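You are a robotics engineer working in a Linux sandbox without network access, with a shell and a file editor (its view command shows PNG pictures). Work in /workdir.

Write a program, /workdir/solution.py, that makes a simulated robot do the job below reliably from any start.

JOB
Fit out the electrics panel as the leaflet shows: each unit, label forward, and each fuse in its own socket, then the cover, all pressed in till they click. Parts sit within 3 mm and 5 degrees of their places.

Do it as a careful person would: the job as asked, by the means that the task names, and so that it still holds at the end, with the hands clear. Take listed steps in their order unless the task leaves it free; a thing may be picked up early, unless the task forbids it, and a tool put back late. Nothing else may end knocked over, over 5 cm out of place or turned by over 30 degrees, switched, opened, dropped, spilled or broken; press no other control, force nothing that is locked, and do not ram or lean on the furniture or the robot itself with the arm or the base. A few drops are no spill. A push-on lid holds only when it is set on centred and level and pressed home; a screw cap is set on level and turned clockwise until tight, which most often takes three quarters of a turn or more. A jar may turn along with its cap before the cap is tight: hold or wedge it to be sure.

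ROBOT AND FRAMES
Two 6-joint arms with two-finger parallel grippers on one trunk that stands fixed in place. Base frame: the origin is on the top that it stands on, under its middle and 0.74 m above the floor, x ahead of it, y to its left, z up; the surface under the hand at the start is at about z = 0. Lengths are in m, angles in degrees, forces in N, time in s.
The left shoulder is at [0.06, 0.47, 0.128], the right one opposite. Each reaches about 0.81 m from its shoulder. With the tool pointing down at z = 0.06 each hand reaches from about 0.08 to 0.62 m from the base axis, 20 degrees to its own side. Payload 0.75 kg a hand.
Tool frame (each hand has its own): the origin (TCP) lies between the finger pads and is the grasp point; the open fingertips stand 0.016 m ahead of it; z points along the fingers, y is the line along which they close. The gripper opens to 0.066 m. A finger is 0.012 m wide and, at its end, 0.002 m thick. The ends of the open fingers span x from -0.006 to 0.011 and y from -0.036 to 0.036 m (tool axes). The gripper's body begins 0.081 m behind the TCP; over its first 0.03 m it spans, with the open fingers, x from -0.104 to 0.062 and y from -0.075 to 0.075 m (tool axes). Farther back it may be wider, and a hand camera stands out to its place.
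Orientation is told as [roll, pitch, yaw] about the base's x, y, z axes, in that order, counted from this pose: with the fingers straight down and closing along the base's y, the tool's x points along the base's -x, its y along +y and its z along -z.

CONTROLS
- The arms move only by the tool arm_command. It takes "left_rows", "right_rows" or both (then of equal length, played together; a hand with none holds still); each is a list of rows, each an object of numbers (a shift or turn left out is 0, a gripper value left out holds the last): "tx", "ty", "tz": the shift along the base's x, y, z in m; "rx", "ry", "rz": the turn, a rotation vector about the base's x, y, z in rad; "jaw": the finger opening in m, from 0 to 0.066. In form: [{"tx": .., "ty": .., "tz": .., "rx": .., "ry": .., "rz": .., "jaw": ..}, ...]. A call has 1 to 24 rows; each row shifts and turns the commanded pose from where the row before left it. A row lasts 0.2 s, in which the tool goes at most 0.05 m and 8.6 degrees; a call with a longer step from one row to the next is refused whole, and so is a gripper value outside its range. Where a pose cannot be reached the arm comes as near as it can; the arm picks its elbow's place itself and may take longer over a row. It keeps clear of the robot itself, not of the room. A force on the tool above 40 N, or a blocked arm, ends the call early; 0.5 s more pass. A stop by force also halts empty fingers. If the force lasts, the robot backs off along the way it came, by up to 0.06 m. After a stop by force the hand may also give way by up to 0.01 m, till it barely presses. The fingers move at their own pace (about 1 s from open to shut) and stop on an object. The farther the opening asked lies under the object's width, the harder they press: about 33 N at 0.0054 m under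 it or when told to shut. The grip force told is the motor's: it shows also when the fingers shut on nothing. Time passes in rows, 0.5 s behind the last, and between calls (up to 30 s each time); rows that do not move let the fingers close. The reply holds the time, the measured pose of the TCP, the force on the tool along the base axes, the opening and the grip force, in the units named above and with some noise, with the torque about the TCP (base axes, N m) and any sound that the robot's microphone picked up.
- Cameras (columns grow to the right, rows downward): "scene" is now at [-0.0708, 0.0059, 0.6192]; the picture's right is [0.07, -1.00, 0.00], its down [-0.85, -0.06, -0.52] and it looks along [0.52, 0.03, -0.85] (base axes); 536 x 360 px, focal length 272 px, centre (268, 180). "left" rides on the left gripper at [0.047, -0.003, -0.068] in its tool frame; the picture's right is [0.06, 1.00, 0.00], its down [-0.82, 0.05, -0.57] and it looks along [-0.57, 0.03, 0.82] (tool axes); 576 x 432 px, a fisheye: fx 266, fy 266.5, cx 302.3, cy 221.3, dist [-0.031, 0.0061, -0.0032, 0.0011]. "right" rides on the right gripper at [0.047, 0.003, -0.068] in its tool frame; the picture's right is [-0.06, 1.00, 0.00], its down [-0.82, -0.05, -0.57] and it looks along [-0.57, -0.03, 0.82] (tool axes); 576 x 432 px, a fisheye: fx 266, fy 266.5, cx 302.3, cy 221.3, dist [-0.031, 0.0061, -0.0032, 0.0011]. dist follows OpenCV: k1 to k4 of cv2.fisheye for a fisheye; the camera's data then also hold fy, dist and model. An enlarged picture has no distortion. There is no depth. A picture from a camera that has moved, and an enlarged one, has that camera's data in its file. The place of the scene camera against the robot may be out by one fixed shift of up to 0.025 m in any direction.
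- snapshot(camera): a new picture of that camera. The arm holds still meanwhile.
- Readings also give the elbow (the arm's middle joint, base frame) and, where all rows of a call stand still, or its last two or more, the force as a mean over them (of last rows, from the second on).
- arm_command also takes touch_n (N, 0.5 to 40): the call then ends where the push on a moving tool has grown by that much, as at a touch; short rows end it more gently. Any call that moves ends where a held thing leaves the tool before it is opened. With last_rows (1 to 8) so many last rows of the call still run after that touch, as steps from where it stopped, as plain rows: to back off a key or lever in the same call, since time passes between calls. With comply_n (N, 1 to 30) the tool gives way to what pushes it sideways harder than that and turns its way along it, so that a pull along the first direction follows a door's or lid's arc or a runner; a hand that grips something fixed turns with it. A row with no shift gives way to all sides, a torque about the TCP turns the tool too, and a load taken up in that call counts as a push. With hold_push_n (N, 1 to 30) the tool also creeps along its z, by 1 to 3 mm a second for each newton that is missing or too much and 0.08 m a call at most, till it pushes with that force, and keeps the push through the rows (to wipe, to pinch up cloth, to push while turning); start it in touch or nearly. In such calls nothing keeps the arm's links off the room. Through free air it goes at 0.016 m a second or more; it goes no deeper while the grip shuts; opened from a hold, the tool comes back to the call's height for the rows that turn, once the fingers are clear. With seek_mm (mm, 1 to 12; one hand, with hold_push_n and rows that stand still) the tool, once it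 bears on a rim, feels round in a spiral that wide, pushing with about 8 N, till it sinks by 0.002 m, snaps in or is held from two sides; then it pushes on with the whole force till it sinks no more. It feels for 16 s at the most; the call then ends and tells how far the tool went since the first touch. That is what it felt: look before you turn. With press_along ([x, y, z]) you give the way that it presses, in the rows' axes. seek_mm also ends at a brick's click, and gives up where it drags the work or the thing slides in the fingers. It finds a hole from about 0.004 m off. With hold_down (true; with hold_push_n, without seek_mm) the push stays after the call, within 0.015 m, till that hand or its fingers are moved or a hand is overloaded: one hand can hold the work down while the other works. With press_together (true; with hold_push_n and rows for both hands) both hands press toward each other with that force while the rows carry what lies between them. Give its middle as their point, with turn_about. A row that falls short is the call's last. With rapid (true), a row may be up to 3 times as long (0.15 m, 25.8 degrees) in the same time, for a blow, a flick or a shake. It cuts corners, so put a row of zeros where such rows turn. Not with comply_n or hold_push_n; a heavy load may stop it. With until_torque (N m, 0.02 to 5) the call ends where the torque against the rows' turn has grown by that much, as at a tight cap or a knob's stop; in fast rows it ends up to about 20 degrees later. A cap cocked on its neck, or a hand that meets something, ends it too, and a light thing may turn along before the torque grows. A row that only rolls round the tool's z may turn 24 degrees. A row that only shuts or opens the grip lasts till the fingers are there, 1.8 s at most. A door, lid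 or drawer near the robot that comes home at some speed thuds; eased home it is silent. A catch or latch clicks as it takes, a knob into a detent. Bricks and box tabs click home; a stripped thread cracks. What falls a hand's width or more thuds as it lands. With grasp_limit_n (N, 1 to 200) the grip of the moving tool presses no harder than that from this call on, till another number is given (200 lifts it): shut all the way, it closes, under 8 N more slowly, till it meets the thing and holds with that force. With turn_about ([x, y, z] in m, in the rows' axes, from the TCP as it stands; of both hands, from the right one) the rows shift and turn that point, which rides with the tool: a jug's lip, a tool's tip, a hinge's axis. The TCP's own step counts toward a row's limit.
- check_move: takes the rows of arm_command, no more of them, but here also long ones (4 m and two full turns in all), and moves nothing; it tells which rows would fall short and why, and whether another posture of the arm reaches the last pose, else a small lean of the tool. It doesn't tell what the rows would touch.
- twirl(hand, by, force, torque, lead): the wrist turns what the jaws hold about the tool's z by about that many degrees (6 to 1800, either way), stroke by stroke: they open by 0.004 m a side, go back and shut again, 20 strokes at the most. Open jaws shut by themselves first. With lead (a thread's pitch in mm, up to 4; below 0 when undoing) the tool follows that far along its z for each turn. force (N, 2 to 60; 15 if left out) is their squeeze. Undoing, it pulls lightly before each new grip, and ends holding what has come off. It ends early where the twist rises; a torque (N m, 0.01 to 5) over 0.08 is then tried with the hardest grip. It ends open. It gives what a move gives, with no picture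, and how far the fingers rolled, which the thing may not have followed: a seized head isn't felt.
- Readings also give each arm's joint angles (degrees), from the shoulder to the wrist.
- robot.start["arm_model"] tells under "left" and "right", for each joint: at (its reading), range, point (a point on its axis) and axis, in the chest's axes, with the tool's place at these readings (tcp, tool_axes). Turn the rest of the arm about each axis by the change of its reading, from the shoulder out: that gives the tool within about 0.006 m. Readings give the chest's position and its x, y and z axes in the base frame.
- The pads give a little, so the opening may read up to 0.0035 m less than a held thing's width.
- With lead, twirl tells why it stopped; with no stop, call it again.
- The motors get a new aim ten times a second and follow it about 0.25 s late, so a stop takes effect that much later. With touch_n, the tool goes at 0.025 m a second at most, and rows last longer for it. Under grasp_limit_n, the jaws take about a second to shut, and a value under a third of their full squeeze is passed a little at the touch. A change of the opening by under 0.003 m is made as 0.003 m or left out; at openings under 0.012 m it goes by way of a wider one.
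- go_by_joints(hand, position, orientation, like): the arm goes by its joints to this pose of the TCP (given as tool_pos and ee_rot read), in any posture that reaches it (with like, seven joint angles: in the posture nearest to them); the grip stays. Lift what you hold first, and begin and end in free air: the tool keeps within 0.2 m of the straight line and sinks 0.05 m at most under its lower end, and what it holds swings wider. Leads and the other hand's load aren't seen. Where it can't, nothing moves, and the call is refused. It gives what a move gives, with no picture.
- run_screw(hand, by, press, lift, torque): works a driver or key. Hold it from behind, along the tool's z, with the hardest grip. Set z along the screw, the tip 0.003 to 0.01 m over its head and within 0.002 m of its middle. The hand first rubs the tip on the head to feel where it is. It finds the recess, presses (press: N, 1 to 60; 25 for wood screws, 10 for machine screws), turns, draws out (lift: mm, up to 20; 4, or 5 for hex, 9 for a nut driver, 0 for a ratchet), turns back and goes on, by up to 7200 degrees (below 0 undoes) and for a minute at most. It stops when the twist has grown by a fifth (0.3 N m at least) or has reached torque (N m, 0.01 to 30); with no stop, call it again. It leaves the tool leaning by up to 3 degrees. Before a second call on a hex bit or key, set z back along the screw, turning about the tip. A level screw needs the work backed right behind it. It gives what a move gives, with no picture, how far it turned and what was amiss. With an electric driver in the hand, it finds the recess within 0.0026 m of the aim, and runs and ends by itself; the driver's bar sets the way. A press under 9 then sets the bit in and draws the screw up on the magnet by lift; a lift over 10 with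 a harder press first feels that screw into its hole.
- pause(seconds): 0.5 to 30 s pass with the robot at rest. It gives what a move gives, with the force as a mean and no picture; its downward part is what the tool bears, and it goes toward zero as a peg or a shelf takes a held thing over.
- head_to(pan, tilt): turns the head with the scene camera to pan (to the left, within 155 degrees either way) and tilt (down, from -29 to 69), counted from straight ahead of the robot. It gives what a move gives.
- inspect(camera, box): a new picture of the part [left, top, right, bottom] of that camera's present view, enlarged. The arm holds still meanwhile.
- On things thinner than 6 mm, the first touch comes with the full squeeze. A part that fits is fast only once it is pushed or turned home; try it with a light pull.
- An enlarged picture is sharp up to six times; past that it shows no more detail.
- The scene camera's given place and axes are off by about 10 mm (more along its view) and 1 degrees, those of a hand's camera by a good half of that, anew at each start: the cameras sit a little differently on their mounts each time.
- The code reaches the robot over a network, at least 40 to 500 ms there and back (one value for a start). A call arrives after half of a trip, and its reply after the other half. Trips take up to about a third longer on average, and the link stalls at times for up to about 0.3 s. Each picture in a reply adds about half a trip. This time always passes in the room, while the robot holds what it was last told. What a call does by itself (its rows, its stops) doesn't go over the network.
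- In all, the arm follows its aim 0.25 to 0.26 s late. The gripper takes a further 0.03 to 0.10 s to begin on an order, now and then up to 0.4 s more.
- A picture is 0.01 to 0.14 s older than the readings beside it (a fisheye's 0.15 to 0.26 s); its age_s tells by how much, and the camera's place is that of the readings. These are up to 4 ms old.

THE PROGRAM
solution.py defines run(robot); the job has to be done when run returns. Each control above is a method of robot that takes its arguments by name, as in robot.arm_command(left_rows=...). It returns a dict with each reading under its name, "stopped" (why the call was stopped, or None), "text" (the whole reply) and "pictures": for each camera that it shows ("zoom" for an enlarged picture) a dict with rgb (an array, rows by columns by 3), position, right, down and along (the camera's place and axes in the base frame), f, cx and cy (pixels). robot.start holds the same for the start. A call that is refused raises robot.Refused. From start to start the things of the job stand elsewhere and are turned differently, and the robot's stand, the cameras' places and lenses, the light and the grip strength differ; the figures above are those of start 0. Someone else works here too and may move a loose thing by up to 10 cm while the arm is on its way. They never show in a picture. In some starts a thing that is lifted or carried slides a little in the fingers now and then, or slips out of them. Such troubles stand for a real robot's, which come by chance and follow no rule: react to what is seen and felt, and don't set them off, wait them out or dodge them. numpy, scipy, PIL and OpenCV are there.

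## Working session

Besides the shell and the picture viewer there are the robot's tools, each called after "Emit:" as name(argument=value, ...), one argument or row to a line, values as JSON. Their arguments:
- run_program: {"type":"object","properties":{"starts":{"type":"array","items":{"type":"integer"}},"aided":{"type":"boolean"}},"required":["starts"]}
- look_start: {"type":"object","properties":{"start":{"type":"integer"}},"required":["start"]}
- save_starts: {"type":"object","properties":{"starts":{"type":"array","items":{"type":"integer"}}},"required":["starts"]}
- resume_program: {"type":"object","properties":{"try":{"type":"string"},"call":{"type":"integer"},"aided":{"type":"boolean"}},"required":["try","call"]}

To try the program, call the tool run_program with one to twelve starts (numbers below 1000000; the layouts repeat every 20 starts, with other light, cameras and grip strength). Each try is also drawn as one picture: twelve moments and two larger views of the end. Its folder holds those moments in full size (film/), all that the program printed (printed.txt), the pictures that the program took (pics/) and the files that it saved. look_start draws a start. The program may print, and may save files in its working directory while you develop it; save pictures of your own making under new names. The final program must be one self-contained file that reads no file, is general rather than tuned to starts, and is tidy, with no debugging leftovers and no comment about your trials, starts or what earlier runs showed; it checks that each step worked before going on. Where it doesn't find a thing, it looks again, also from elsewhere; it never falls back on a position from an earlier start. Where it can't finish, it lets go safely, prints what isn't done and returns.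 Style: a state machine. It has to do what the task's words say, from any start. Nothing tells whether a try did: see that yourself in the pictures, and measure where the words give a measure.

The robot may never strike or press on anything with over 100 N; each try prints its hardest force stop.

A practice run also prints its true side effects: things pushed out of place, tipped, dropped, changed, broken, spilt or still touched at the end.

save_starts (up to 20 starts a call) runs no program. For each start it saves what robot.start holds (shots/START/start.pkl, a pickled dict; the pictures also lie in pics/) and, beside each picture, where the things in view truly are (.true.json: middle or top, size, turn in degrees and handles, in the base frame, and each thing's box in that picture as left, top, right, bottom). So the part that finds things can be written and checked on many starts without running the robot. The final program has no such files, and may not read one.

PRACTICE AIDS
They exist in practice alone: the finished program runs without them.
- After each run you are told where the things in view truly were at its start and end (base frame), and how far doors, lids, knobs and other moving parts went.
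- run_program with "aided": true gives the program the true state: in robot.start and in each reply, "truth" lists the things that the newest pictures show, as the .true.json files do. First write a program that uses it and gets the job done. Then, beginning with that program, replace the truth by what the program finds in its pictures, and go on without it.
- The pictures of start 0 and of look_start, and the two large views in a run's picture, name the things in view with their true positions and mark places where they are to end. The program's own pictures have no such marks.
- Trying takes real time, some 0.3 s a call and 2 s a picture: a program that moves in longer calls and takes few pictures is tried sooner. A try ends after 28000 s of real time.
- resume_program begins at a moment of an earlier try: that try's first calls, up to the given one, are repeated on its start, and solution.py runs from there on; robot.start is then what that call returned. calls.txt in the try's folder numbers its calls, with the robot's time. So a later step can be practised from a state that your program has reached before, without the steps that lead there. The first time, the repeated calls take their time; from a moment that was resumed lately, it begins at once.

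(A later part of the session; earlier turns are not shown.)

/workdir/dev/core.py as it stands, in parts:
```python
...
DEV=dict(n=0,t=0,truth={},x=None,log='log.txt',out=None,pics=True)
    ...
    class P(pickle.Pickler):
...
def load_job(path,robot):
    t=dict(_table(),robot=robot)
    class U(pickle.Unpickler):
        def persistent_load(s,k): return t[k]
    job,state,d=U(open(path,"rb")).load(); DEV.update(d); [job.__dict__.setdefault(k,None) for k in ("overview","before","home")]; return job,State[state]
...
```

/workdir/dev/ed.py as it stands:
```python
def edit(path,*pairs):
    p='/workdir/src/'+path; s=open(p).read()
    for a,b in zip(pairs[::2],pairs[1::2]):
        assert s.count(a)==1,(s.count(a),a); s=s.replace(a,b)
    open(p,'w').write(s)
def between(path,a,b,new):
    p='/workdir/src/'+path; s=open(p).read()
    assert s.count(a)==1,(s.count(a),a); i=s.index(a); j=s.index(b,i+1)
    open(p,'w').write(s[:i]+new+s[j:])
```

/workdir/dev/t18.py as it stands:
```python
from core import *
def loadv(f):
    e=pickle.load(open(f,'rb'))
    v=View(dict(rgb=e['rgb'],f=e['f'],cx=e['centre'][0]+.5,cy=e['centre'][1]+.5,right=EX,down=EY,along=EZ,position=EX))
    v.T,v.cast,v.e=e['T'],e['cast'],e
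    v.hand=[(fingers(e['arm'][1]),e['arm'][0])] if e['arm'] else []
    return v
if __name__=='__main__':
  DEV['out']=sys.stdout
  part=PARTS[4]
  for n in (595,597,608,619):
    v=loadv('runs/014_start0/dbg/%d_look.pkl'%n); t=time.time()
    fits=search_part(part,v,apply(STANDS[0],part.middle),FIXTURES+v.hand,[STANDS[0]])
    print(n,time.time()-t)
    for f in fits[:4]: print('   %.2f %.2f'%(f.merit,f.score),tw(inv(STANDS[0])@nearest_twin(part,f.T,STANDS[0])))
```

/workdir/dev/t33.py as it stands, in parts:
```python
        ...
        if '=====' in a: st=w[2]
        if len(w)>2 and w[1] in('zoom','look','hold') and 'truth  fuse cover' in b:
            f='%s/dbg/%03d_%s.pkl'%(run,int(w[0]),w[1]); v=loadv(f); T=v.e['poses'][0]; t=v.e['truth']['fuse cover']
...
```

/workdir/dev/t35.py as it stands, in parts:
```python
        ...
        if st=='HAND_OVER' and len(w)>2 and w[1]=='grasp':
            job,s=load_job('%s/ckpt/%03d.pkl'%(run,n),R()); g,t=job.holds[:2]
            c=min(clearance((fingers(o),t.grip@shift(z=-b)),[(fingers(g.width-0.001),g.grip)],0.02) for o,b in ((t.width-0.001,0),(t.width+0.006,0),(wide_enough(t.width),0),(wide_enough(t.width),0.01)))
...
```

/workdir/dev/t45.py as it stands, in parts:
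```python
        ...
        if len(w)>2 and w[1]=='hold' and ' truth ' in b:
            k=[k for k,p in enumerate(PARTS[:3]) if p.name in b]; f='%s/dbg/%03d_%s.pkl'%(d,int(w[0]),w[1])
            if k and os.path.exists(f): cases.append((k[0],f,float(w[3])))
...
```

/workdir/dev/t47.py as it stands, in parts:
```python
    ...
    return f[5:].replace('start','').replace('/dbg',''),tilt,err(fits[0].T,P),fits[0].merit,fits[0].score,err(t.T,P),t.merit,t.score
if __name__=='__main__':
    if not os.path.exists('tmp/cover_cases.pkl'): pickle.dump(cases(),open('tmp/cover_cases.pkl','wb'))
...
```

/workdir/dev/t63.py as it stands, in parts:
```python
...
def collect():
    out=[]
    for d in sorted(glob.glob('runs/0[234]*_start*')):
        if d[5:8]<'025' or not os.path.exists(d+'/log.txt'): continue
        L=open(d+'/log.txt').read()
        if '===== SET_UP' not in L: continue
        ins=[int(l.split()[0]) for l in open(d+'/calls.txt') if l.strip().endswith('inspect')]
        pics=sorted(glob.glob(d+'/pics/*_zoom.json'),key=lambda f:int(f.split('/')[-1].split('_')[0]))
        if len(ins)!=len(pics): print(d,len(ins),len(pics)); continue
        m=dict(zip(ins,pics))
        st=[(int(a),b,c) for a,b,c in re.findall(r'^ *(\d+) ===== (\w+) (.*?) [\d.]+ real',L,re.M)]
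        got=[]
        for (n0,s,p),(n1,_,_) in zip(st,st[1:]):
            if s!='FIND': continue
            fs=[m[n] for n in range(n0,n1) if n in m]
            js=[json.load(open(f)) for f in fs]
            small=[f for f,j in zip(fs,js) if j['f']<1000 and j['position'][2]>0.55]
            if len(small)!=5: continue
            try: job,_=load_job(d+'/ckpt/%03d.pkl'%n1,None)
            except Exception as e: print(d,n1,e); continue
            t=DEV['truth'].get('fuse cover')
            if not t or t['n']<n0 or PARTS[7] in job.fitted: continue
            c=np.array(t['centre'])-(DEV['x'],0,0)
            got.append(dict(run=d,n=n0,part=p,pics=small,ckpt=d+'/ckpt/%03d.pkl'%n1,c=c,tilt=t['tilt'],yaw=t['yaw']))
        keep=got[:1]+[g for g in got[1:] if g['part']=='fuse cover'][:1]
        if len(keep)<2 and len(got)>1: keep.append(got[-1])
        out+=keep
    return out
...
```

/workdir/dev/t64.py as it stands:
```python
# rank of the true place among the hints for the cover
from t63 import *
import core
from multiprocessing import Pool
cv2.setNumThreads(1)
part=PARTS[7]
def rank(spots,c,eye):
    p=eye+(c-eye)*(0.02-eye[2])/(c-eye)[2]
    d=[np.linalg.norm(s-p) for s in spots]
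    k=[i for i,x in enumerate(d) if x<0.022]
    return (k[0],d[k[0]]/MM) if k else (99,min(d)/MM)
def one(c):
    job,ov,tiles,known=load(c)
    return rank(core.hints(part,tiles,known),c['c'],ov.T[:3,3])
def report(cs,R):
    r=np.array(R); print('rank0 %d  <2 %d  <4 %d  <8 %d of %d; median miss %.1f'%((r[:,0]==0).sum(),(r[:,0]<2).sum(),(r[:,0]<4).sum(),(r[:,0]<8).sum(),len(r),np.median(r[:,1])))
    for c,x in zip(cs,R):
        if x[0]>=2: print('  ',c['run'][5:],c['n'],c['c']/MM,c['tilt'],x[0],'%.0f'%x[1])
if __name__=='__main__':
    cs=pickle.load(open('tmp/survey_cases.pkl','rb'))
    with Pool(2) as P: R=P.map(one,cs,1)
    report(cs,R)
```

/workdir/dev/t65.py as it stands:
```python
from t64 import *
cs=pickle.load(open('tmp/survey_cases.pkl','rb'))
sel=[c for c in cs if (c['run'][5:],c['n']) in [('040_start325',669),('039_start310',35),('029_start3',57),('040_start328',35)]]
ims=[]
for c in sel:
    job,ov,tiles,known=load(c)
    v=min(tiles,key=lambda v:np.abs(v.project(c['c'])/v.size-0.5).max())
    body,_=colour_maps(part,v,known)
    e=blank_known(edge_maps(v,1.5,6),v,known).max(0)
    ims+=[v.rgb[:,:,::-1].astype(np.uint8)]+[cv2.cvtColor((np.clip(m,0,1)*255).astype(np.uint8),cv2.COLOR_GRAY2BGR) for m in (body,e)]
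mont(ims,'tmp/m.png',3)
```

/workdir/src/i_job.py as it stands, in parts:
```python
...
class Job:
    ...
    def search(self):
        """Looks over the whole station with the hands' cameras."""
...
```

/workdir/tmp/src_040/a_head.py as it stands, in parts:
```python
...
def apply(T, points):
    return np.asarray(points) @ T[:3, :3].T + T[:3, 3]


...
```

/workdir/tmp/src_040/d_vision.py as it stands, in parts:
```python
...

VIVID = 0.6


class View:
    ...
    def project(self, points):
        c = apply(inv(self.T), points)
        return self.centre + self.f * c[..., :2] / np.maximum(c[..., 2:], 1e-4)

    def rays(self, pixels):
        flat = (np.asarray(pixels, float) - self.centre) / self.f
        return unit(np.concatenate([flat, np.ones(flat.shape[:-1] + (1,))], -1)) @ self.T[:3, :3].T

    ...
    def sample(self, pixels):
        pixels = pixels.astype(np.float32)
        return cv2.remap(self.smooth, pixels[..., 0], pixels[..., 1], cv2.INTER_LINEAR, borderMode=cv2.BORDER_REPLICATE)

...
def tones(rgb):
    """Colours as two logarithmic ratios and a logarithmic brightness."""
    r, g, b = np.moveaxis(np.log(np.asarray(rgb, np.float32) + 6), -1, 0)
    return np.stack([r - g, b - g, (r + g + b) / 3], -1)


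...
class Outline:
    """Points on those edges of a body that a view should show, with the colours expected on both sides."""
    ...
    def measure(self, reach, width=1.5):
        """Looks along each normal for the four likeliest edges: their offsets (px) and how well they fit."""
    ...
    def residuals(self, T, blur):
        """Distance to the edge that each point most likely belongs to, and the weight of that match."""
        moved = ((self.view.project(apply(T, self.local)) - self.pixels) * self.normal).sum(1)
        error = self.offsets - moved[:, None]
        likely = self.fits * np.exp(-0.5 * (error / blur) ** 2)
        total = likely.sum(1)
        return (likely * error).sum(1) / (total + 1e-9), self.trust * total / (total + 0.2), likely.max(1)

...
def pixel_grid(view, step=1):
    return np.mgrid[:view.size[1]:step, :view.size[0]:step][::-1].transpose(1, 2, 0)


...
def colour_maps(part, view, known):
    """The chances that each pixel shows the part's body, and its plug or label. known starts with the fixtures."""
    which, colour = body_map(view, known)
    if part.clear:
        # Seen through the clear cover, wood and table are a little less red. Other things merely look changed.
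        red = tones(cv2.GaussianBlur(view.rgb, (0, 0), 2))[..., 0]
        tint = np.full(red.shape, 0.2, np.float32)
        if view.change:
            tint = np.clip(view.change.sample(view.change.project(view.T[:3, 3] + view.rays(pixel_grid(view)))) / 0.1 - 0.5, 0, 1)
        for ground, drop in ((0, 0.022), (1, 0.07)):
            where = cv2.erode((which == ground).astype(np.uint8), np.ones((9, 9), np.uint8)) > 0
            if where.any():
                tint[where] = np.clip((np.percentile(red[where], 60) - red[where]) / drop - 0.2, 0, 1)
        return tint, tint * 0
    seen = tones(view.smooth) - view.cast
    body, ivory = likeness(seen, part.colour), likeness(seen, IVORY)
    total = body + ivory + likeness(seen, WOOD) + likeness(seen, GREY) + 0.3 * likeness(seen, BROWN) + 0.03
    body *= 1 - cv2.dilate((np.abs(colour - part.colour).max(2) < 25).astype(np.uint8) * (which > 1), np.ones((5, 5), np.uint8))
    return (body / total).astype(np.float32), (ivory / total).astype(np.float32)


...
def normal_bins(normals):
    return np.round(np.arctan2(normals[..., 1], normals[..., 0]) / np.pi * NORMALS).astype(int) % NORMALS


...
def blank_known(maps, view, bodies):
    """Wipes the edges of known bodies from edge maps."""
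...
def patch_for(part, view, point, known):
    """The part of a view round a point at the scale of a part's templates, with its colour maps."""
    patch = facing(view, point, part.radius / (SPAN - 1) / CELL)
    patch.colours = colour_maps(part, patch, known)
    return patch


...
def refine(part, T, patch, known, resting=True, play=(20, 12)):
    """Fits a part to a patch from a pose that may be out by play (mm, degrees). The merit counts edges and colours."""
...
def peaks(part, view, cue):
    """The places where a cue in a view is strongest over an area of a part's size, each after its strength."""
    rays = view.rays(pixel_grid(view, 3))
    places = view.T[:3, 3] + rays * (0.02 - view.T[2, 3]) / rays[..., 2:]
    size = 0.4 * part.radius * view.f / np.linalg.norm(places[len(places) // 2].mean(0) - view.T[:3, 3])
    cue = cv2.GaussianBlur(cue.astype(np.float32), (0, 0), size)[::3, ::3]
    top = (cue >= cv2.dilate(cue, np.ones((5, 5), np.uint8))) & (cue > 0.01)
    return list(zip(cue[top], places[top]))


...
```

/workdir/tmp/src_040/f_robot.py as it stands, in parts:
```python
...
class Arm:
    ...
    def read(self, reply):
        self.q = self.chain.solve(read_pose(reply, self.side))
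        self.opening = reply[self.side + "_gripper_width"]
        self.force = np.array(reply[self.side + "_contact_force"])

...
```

View /workdir/tmp/m.png

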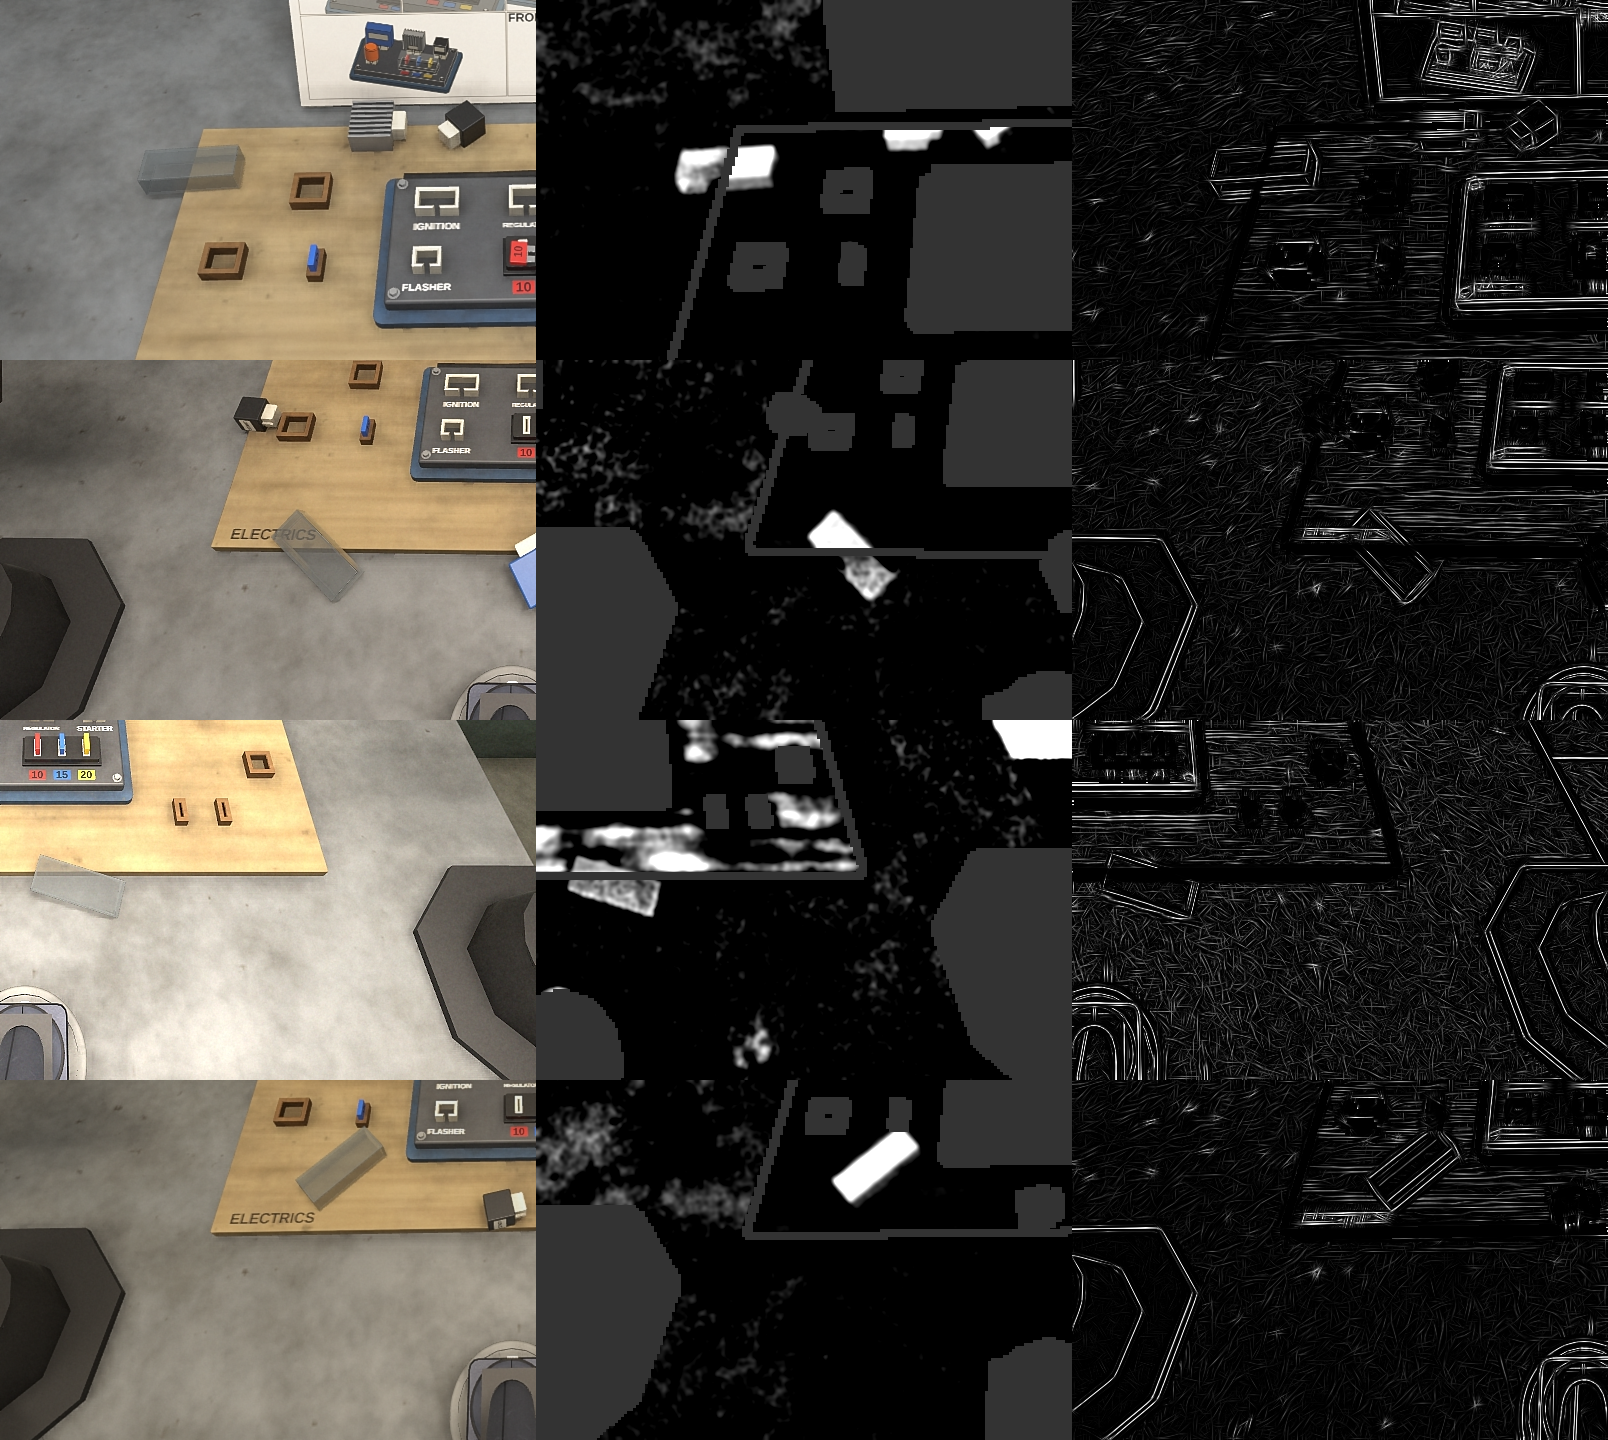

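```bash
cd /workdir/dev; python - <<'E'
from ed import *
between('d_vision.py','        # Seen through the clear cover, wood and table','        return tint, tint * 0',
'''        # Seen through the clear cover, the table is less red and the wood less yellow. Other things merely look changed.
        rgb = cv2.GaussianBlur(view.rgb, (0, 0), 2)
        red, blue, _ = np.moveaxis(tones(rgb), -1, 0)
        tint = np.full(red.shape, 0.2, np.float32)
        if view.change:
            tint = np.clip(view.change.sample(view.change.project(view.T[:3, 3] + view.rays(pixel_grid(view)))) / 0.1 - 0.5, 0, 1)
        for ground, hue, drop in ((0, red, 0.022), (1, red - blue, 0.17)):
            where = cv2.erode((which == ground).astype(np.uint8), np.ones((9, 9), np.uint8)) > 0
            if where.any():
                tint[where] = np.clip((np.percentile(hue[where], 60) - hue[where]) / drop - 0.2, 0, 1)
        tint *= np.clip((GLARE - rgb.max(2)) / 20, 0, 1)
''')
edit('d_vision.py','VIVID = 0.6\n','VIVID, GLARE = 0.6, 245\n')
edit('d_vision.py','cv2.GaussianBlur(cue.astype(np.float32), (0, 0), size)[::3, ::3]','cv2.GaussianBlur(cue.astype(np.float32), (0, 0), size, borderType=cv2.BORDER_CONSTANT)[::3, ::3]')
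E
cd ..; sed -n '/^def colour_maps/,/^def facing/p' src/d_vision.py | head -22; export OMP_NUM_THREADS=1 OPENBLAS_NUM_THREADS=1; python dev/t64.py; python dev/t65.py
```

```text
def colour_maps(part, view, known):
    """The chances that each pixel shows the part's body, and its plug or label. known starts with the fixtures."""
    which, colour = body_map(view, known)
    if part.clear:
        # Seen through the clear cover, the table is less red and the wood less yellow. Other things merely look changed.
        rgb = cv2.GaussianBlur(view.rgb, (0, 0), 2)
        red, blue, _ = np.moveaxis(tones(rgb), -1, 0)
        tint = np.full(red.shape, 0.2, np.float32)
        if view.change:
            tint = np.clip(view.change.sample(view.change.project(view.T[:3, 3] + view.rays(pixel_grid(view)))) / 0.1 - 0.5, 0, 1)
        for ground, hue, drop in ((0, red, 0.022), (1, red - blue, 0.17)):
            where = cv2.erode((which == ground).astype(np.uint8), np.ones((9, 9), np.uint8)) > 0
            if where.any():
                tint[where] = np.clip((np.percentile(hue[where], 60) - hue[where]) / drop - 0.2, 0, 1)
        tint *= np.clip((GLARE - rgb.max(2)) / 20, 0, 1)
        return tint, tint * 0
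    seen = tones(view.smooth) - view.cast
    body, ivory = likeness(seen, part.colour), likeness(seen, IVORY)
    total = body + ivory + likeness(seen, WOOD) + likeness(seen, GREY) + 0.3 * likeness(seen, BROWN) + 0.03
    body *= 1 - cv2.dilate((np.abs(colour - part.colour).max(2) < 25).astype(np.uint8) * (which > 1), np.ones((5, 5), np.uint8))
    return (body / total).astype(np.float32), (ivory / total).astype(np.float32)

rank0 78  <2 80  <4 82  <8 82 of 90; median miss 12.0
   027_start10 35 [-149.5  189.    24. ] 18 99 26
   027_start10 786 [-150.5  190.    24. ] 17 99 26
   027_start19 749 [-22.5 -27.   60. ] 5 99 92
   029_start10 57 [-149.5  189.    24. ] 18 99 26
   029_start10 270 [-149.5  189.    24. ] 18 99 26
   029_start15 113 [-149.5  214.    24. ] 18 2 18
   029_start15 200 [-149.5  214.    24. ] 18 2 18
   031_start302 556 [-17.5 -36.   62. ] 9 99 71
   039_start310 35 [-149.5  189.    24. ] 18 99 23
   039_start322 155 [-146.5  148.    25. ] 17 99 22
```

View /workdir/tmp/m.png

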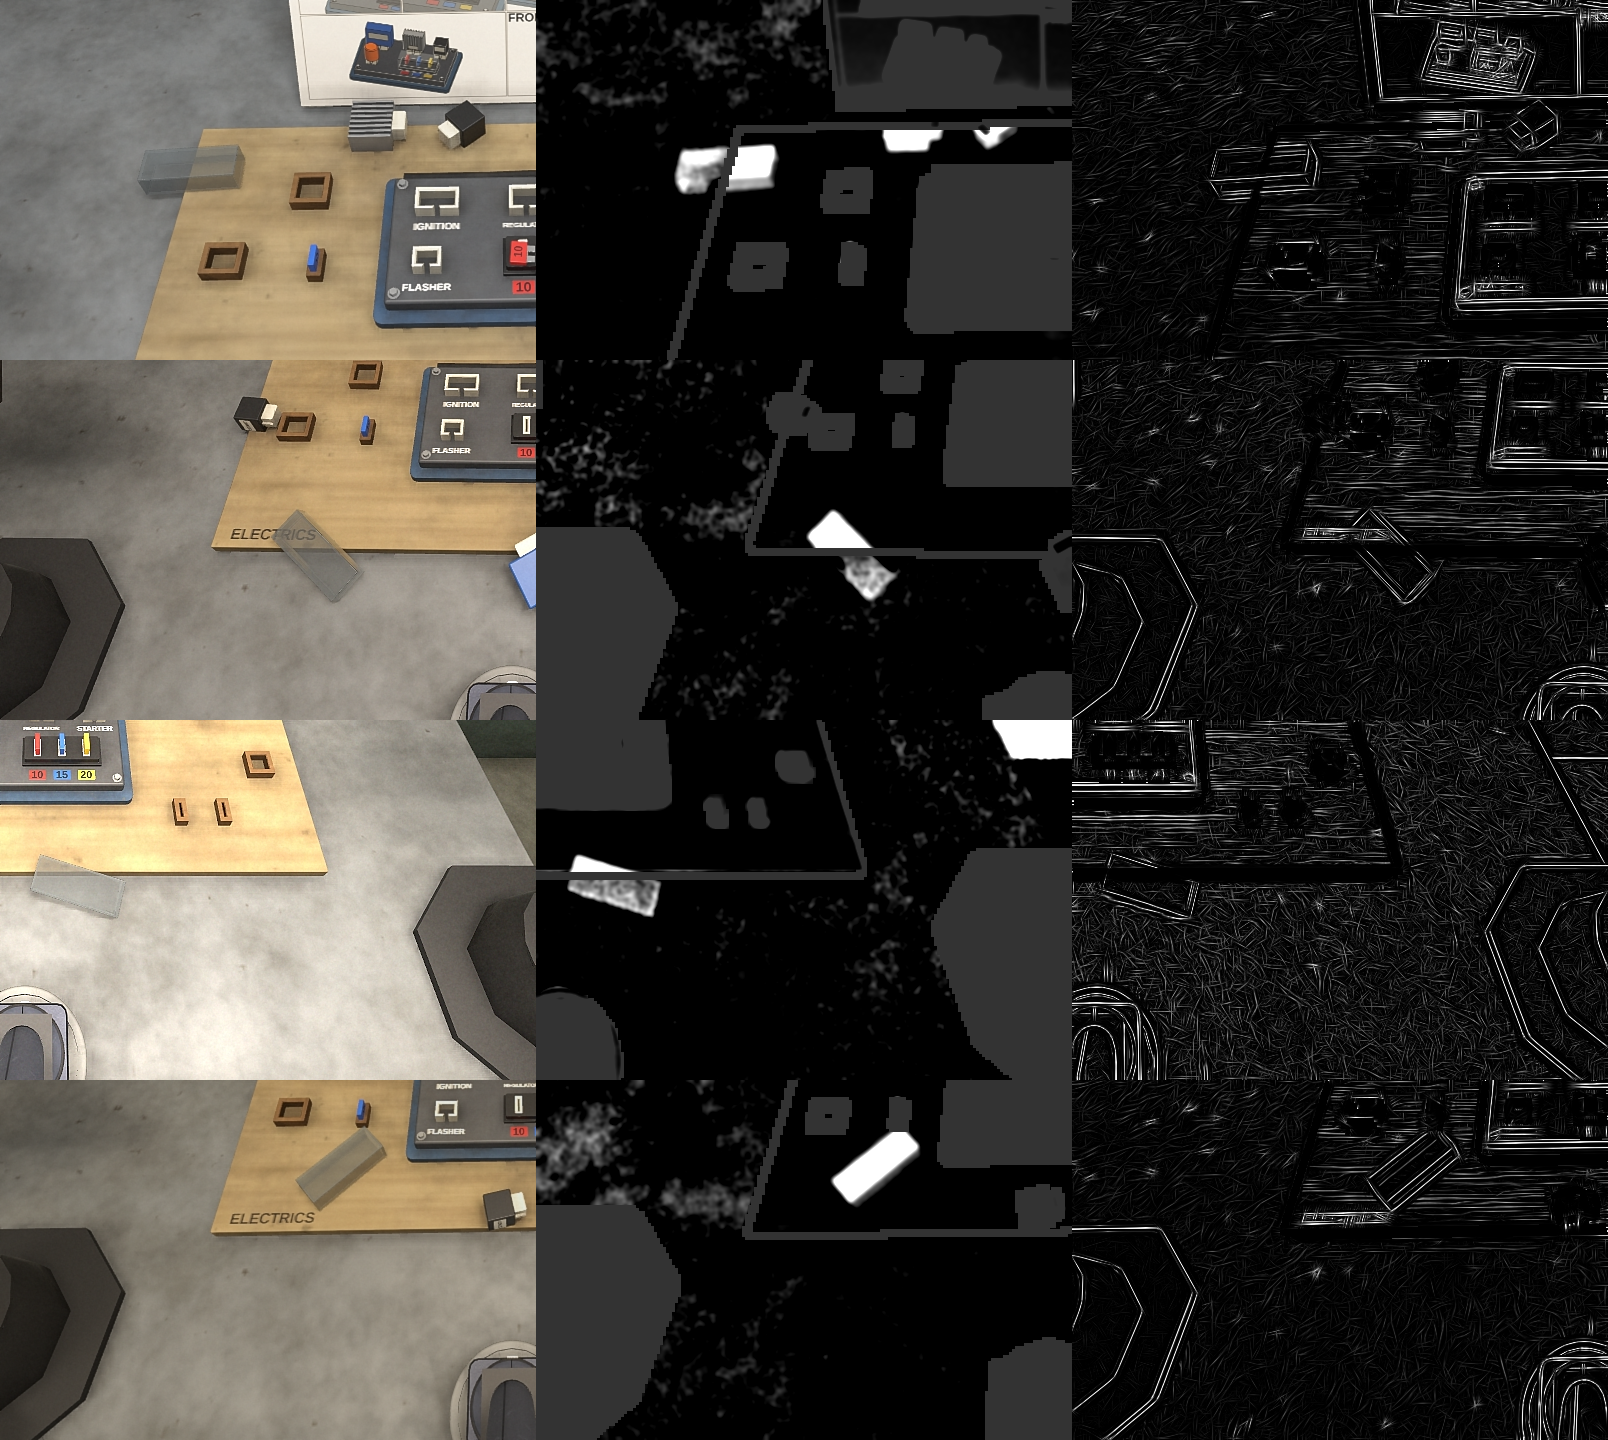

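```bash
cd /workdir; export OMP_NUM_THREADS=1 OPENBLAS_NUM_THREADS=1; python dev/t47.py; cat > dev/t66.py <<'E'
# merits of true and false cover fits (zoom and look), with and without the edges that known things explain
from t18 import *
import glob,io,core,re
from multiprocessing import Pool
cv2.setNumThreads(1)
part=PARTS[7]
def cases():
    out=[]
    for d in sorted(glob.glob('runs/0[234]*_start*')):
        if d[5:8]<'025' or not os.path.exists(d+'/log.txt'): continue
        L=open(d+'/log.txt').read().split('\n'); state=None; ck=None; seen=[]
        for l,nx in zip(L,L[1:]):
            w=l.split()
            if len(w)>2 and w[1]=='=====': state,ck=w[2],int(w[0])
            if len(w)>2 and w[1] in('zoom','look') and 'truth  fuse cover' in nx and state in('FIND','PICK','SEARCH'):
                e=[float(x) for x in re.search(r'est-true \[(.*?)\]',nx).group(1).split()]
                ts=[float(x) for x in re.search(r'true-seat \[(.*?)\]',nx).group(1).split()]
                true=np.linalg.norm(e)<14; key=(w[1],tuple(np.round(np.add(e,ts)/15)))
                if (true or np.linalg.norm(e)>60) and key not in seen:
                    seen.append(key); out.append((d,int(w[0]),w[1],ck,true,ts[2]>-15))
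    return out
def one(c):
    d,n,kind,ck,true,_=c; DEV['out']=io.StringIO(); v=loadv('%s/dbg/%03d_%s.pkl'%(d,n,kind)); T=v.e['poses'][0]
    try: job,_=load_job('%s/ckpt/%03d.pkl'%(d,ck),None); known=job.room+[(p.shape,P) for p,P in job.places.items() if p is not part]+v.hand
    except Exception: known=FIXTURES+v.hand
    patch=patch_for(part,v,apply(T,part.middle),known)
    f=refine(part,T,patch,known)
    o=Outline(patch,part.shape,f.T,known,4.0,True); o.measure(2,4.0); m=o.residuals(f.T,1.0)[2]
    free=blank_known(np.ones((NORMALS,PATCH,PATCH),np.float32),patch,known)
    u,w=np.round(o.pixels).astype(int).T; fr=free[normal_bins(o.normal),w,u]*o.trust
    return f.merit,f.score,(m@fr)/(fr.sum()+1e-6),fr.sum()/o.trust.sum()
if __name__=='__main__':
    cs=cases()
    with Pool(2) as P: R=np.array(P.map(one,cs,4))
    pickle.dump((cs,R),open('tmp/t66.pkl','wb'))
    for kind in('zoom','look'):
        for true,high in((1,0),(1,1),(0,0)):
            a=R[[c[2]==kind and c[4]==true and (not true or c[5]==high) for c in cs]]
            if len(a): print(kind,'true' if true else 'false','on panel' if high else '',len(a),*['%s %s'%(nm,np.percentile(a[:,k],[0,10,50,90,100])) for k,nm in enumerate(('merit','score','free score','free'))],sep='\n   ')
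E
python dev/t66.py
```

```text
zoom 0 39 best median 0.6 p90 1.8 >5: 0 >10: 0 | truth-start median 1.1 >5: 0 | merit min 1.26 med 1.37
zoom 1 19 best median 8.8 p90 14.0 >5: 10 >10: 7 | truth-start median 2.3 >5: 5 | merit min 1.11 med 1.26
look 0 34 best median 0.8 p90 1.6 >5: 1 >10: 0 | truth-start median 1.5 >5: 2 | merit min 1.25 med 1.43
look 1 16 best median 1.6 p90 4.1 >5: 1 >10: 1 | truth-start median 1.6 >5: 2 | merit min 1.11 med 1.24
zoom
   true
   
   56
   merit [0.87 1.13 1.31 1.46 1.61]
   score [0.43 0.5  0.57 0.63 0.69]
   free score [0.45 0.52 0.59 0.65 0.7 ]
   free [0.84 0.89 1.   1.   1.  ]
zoom
   true
   on panel
   3
   merit [0.41 0.45 0.61 0.64 0.64]
   score [0.41 0.44 0.54 0.57 0.58]
   free score [0.44 0.47 0.56 0.59 0.6 ]
   free [0.75 0.75 0.76 0.93 0.98]
zoom
   false
   
   346
   merit [0.05 0.16 0.32 0.53 0.8 ]
   score [0.08 0.23 0.35 0.52 0.71]
   free score [0.09 0.15 0.29 0.45 0.76]
   free [0.08 0.55 0.91 1.   1.  ]
look
   true
   
   46
   merit [0.93 1.16 1.34 1.59 1.73]
   score [0.35 0.54 0.67 0.76 0.83]
   free score [0.36 0.57 0.68 0.78 0.85]
   free [0.77 0.93 1.   1.   1.  ]
look
   true
   on panel
   2
   merit [0.26 0.29 0.44 0.59 0.63]
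   score [0.35 0.37 0.49 0.6  0.63]
   free score [0.37 0.41 0.54 0.66 0.7 ]
   free [0.78 0.8  0.87 0.95 0.97]
look
   false
   
   46
   merit [0.1  0.15 0.44 0.67 0.77]
   score [0.13 0.23 0.41 0.56 0.66]
   free score [0.14 0.18 0.34 0.5  0.68]
   free [0.27 0.54 0.86 1.   1.  ]
```

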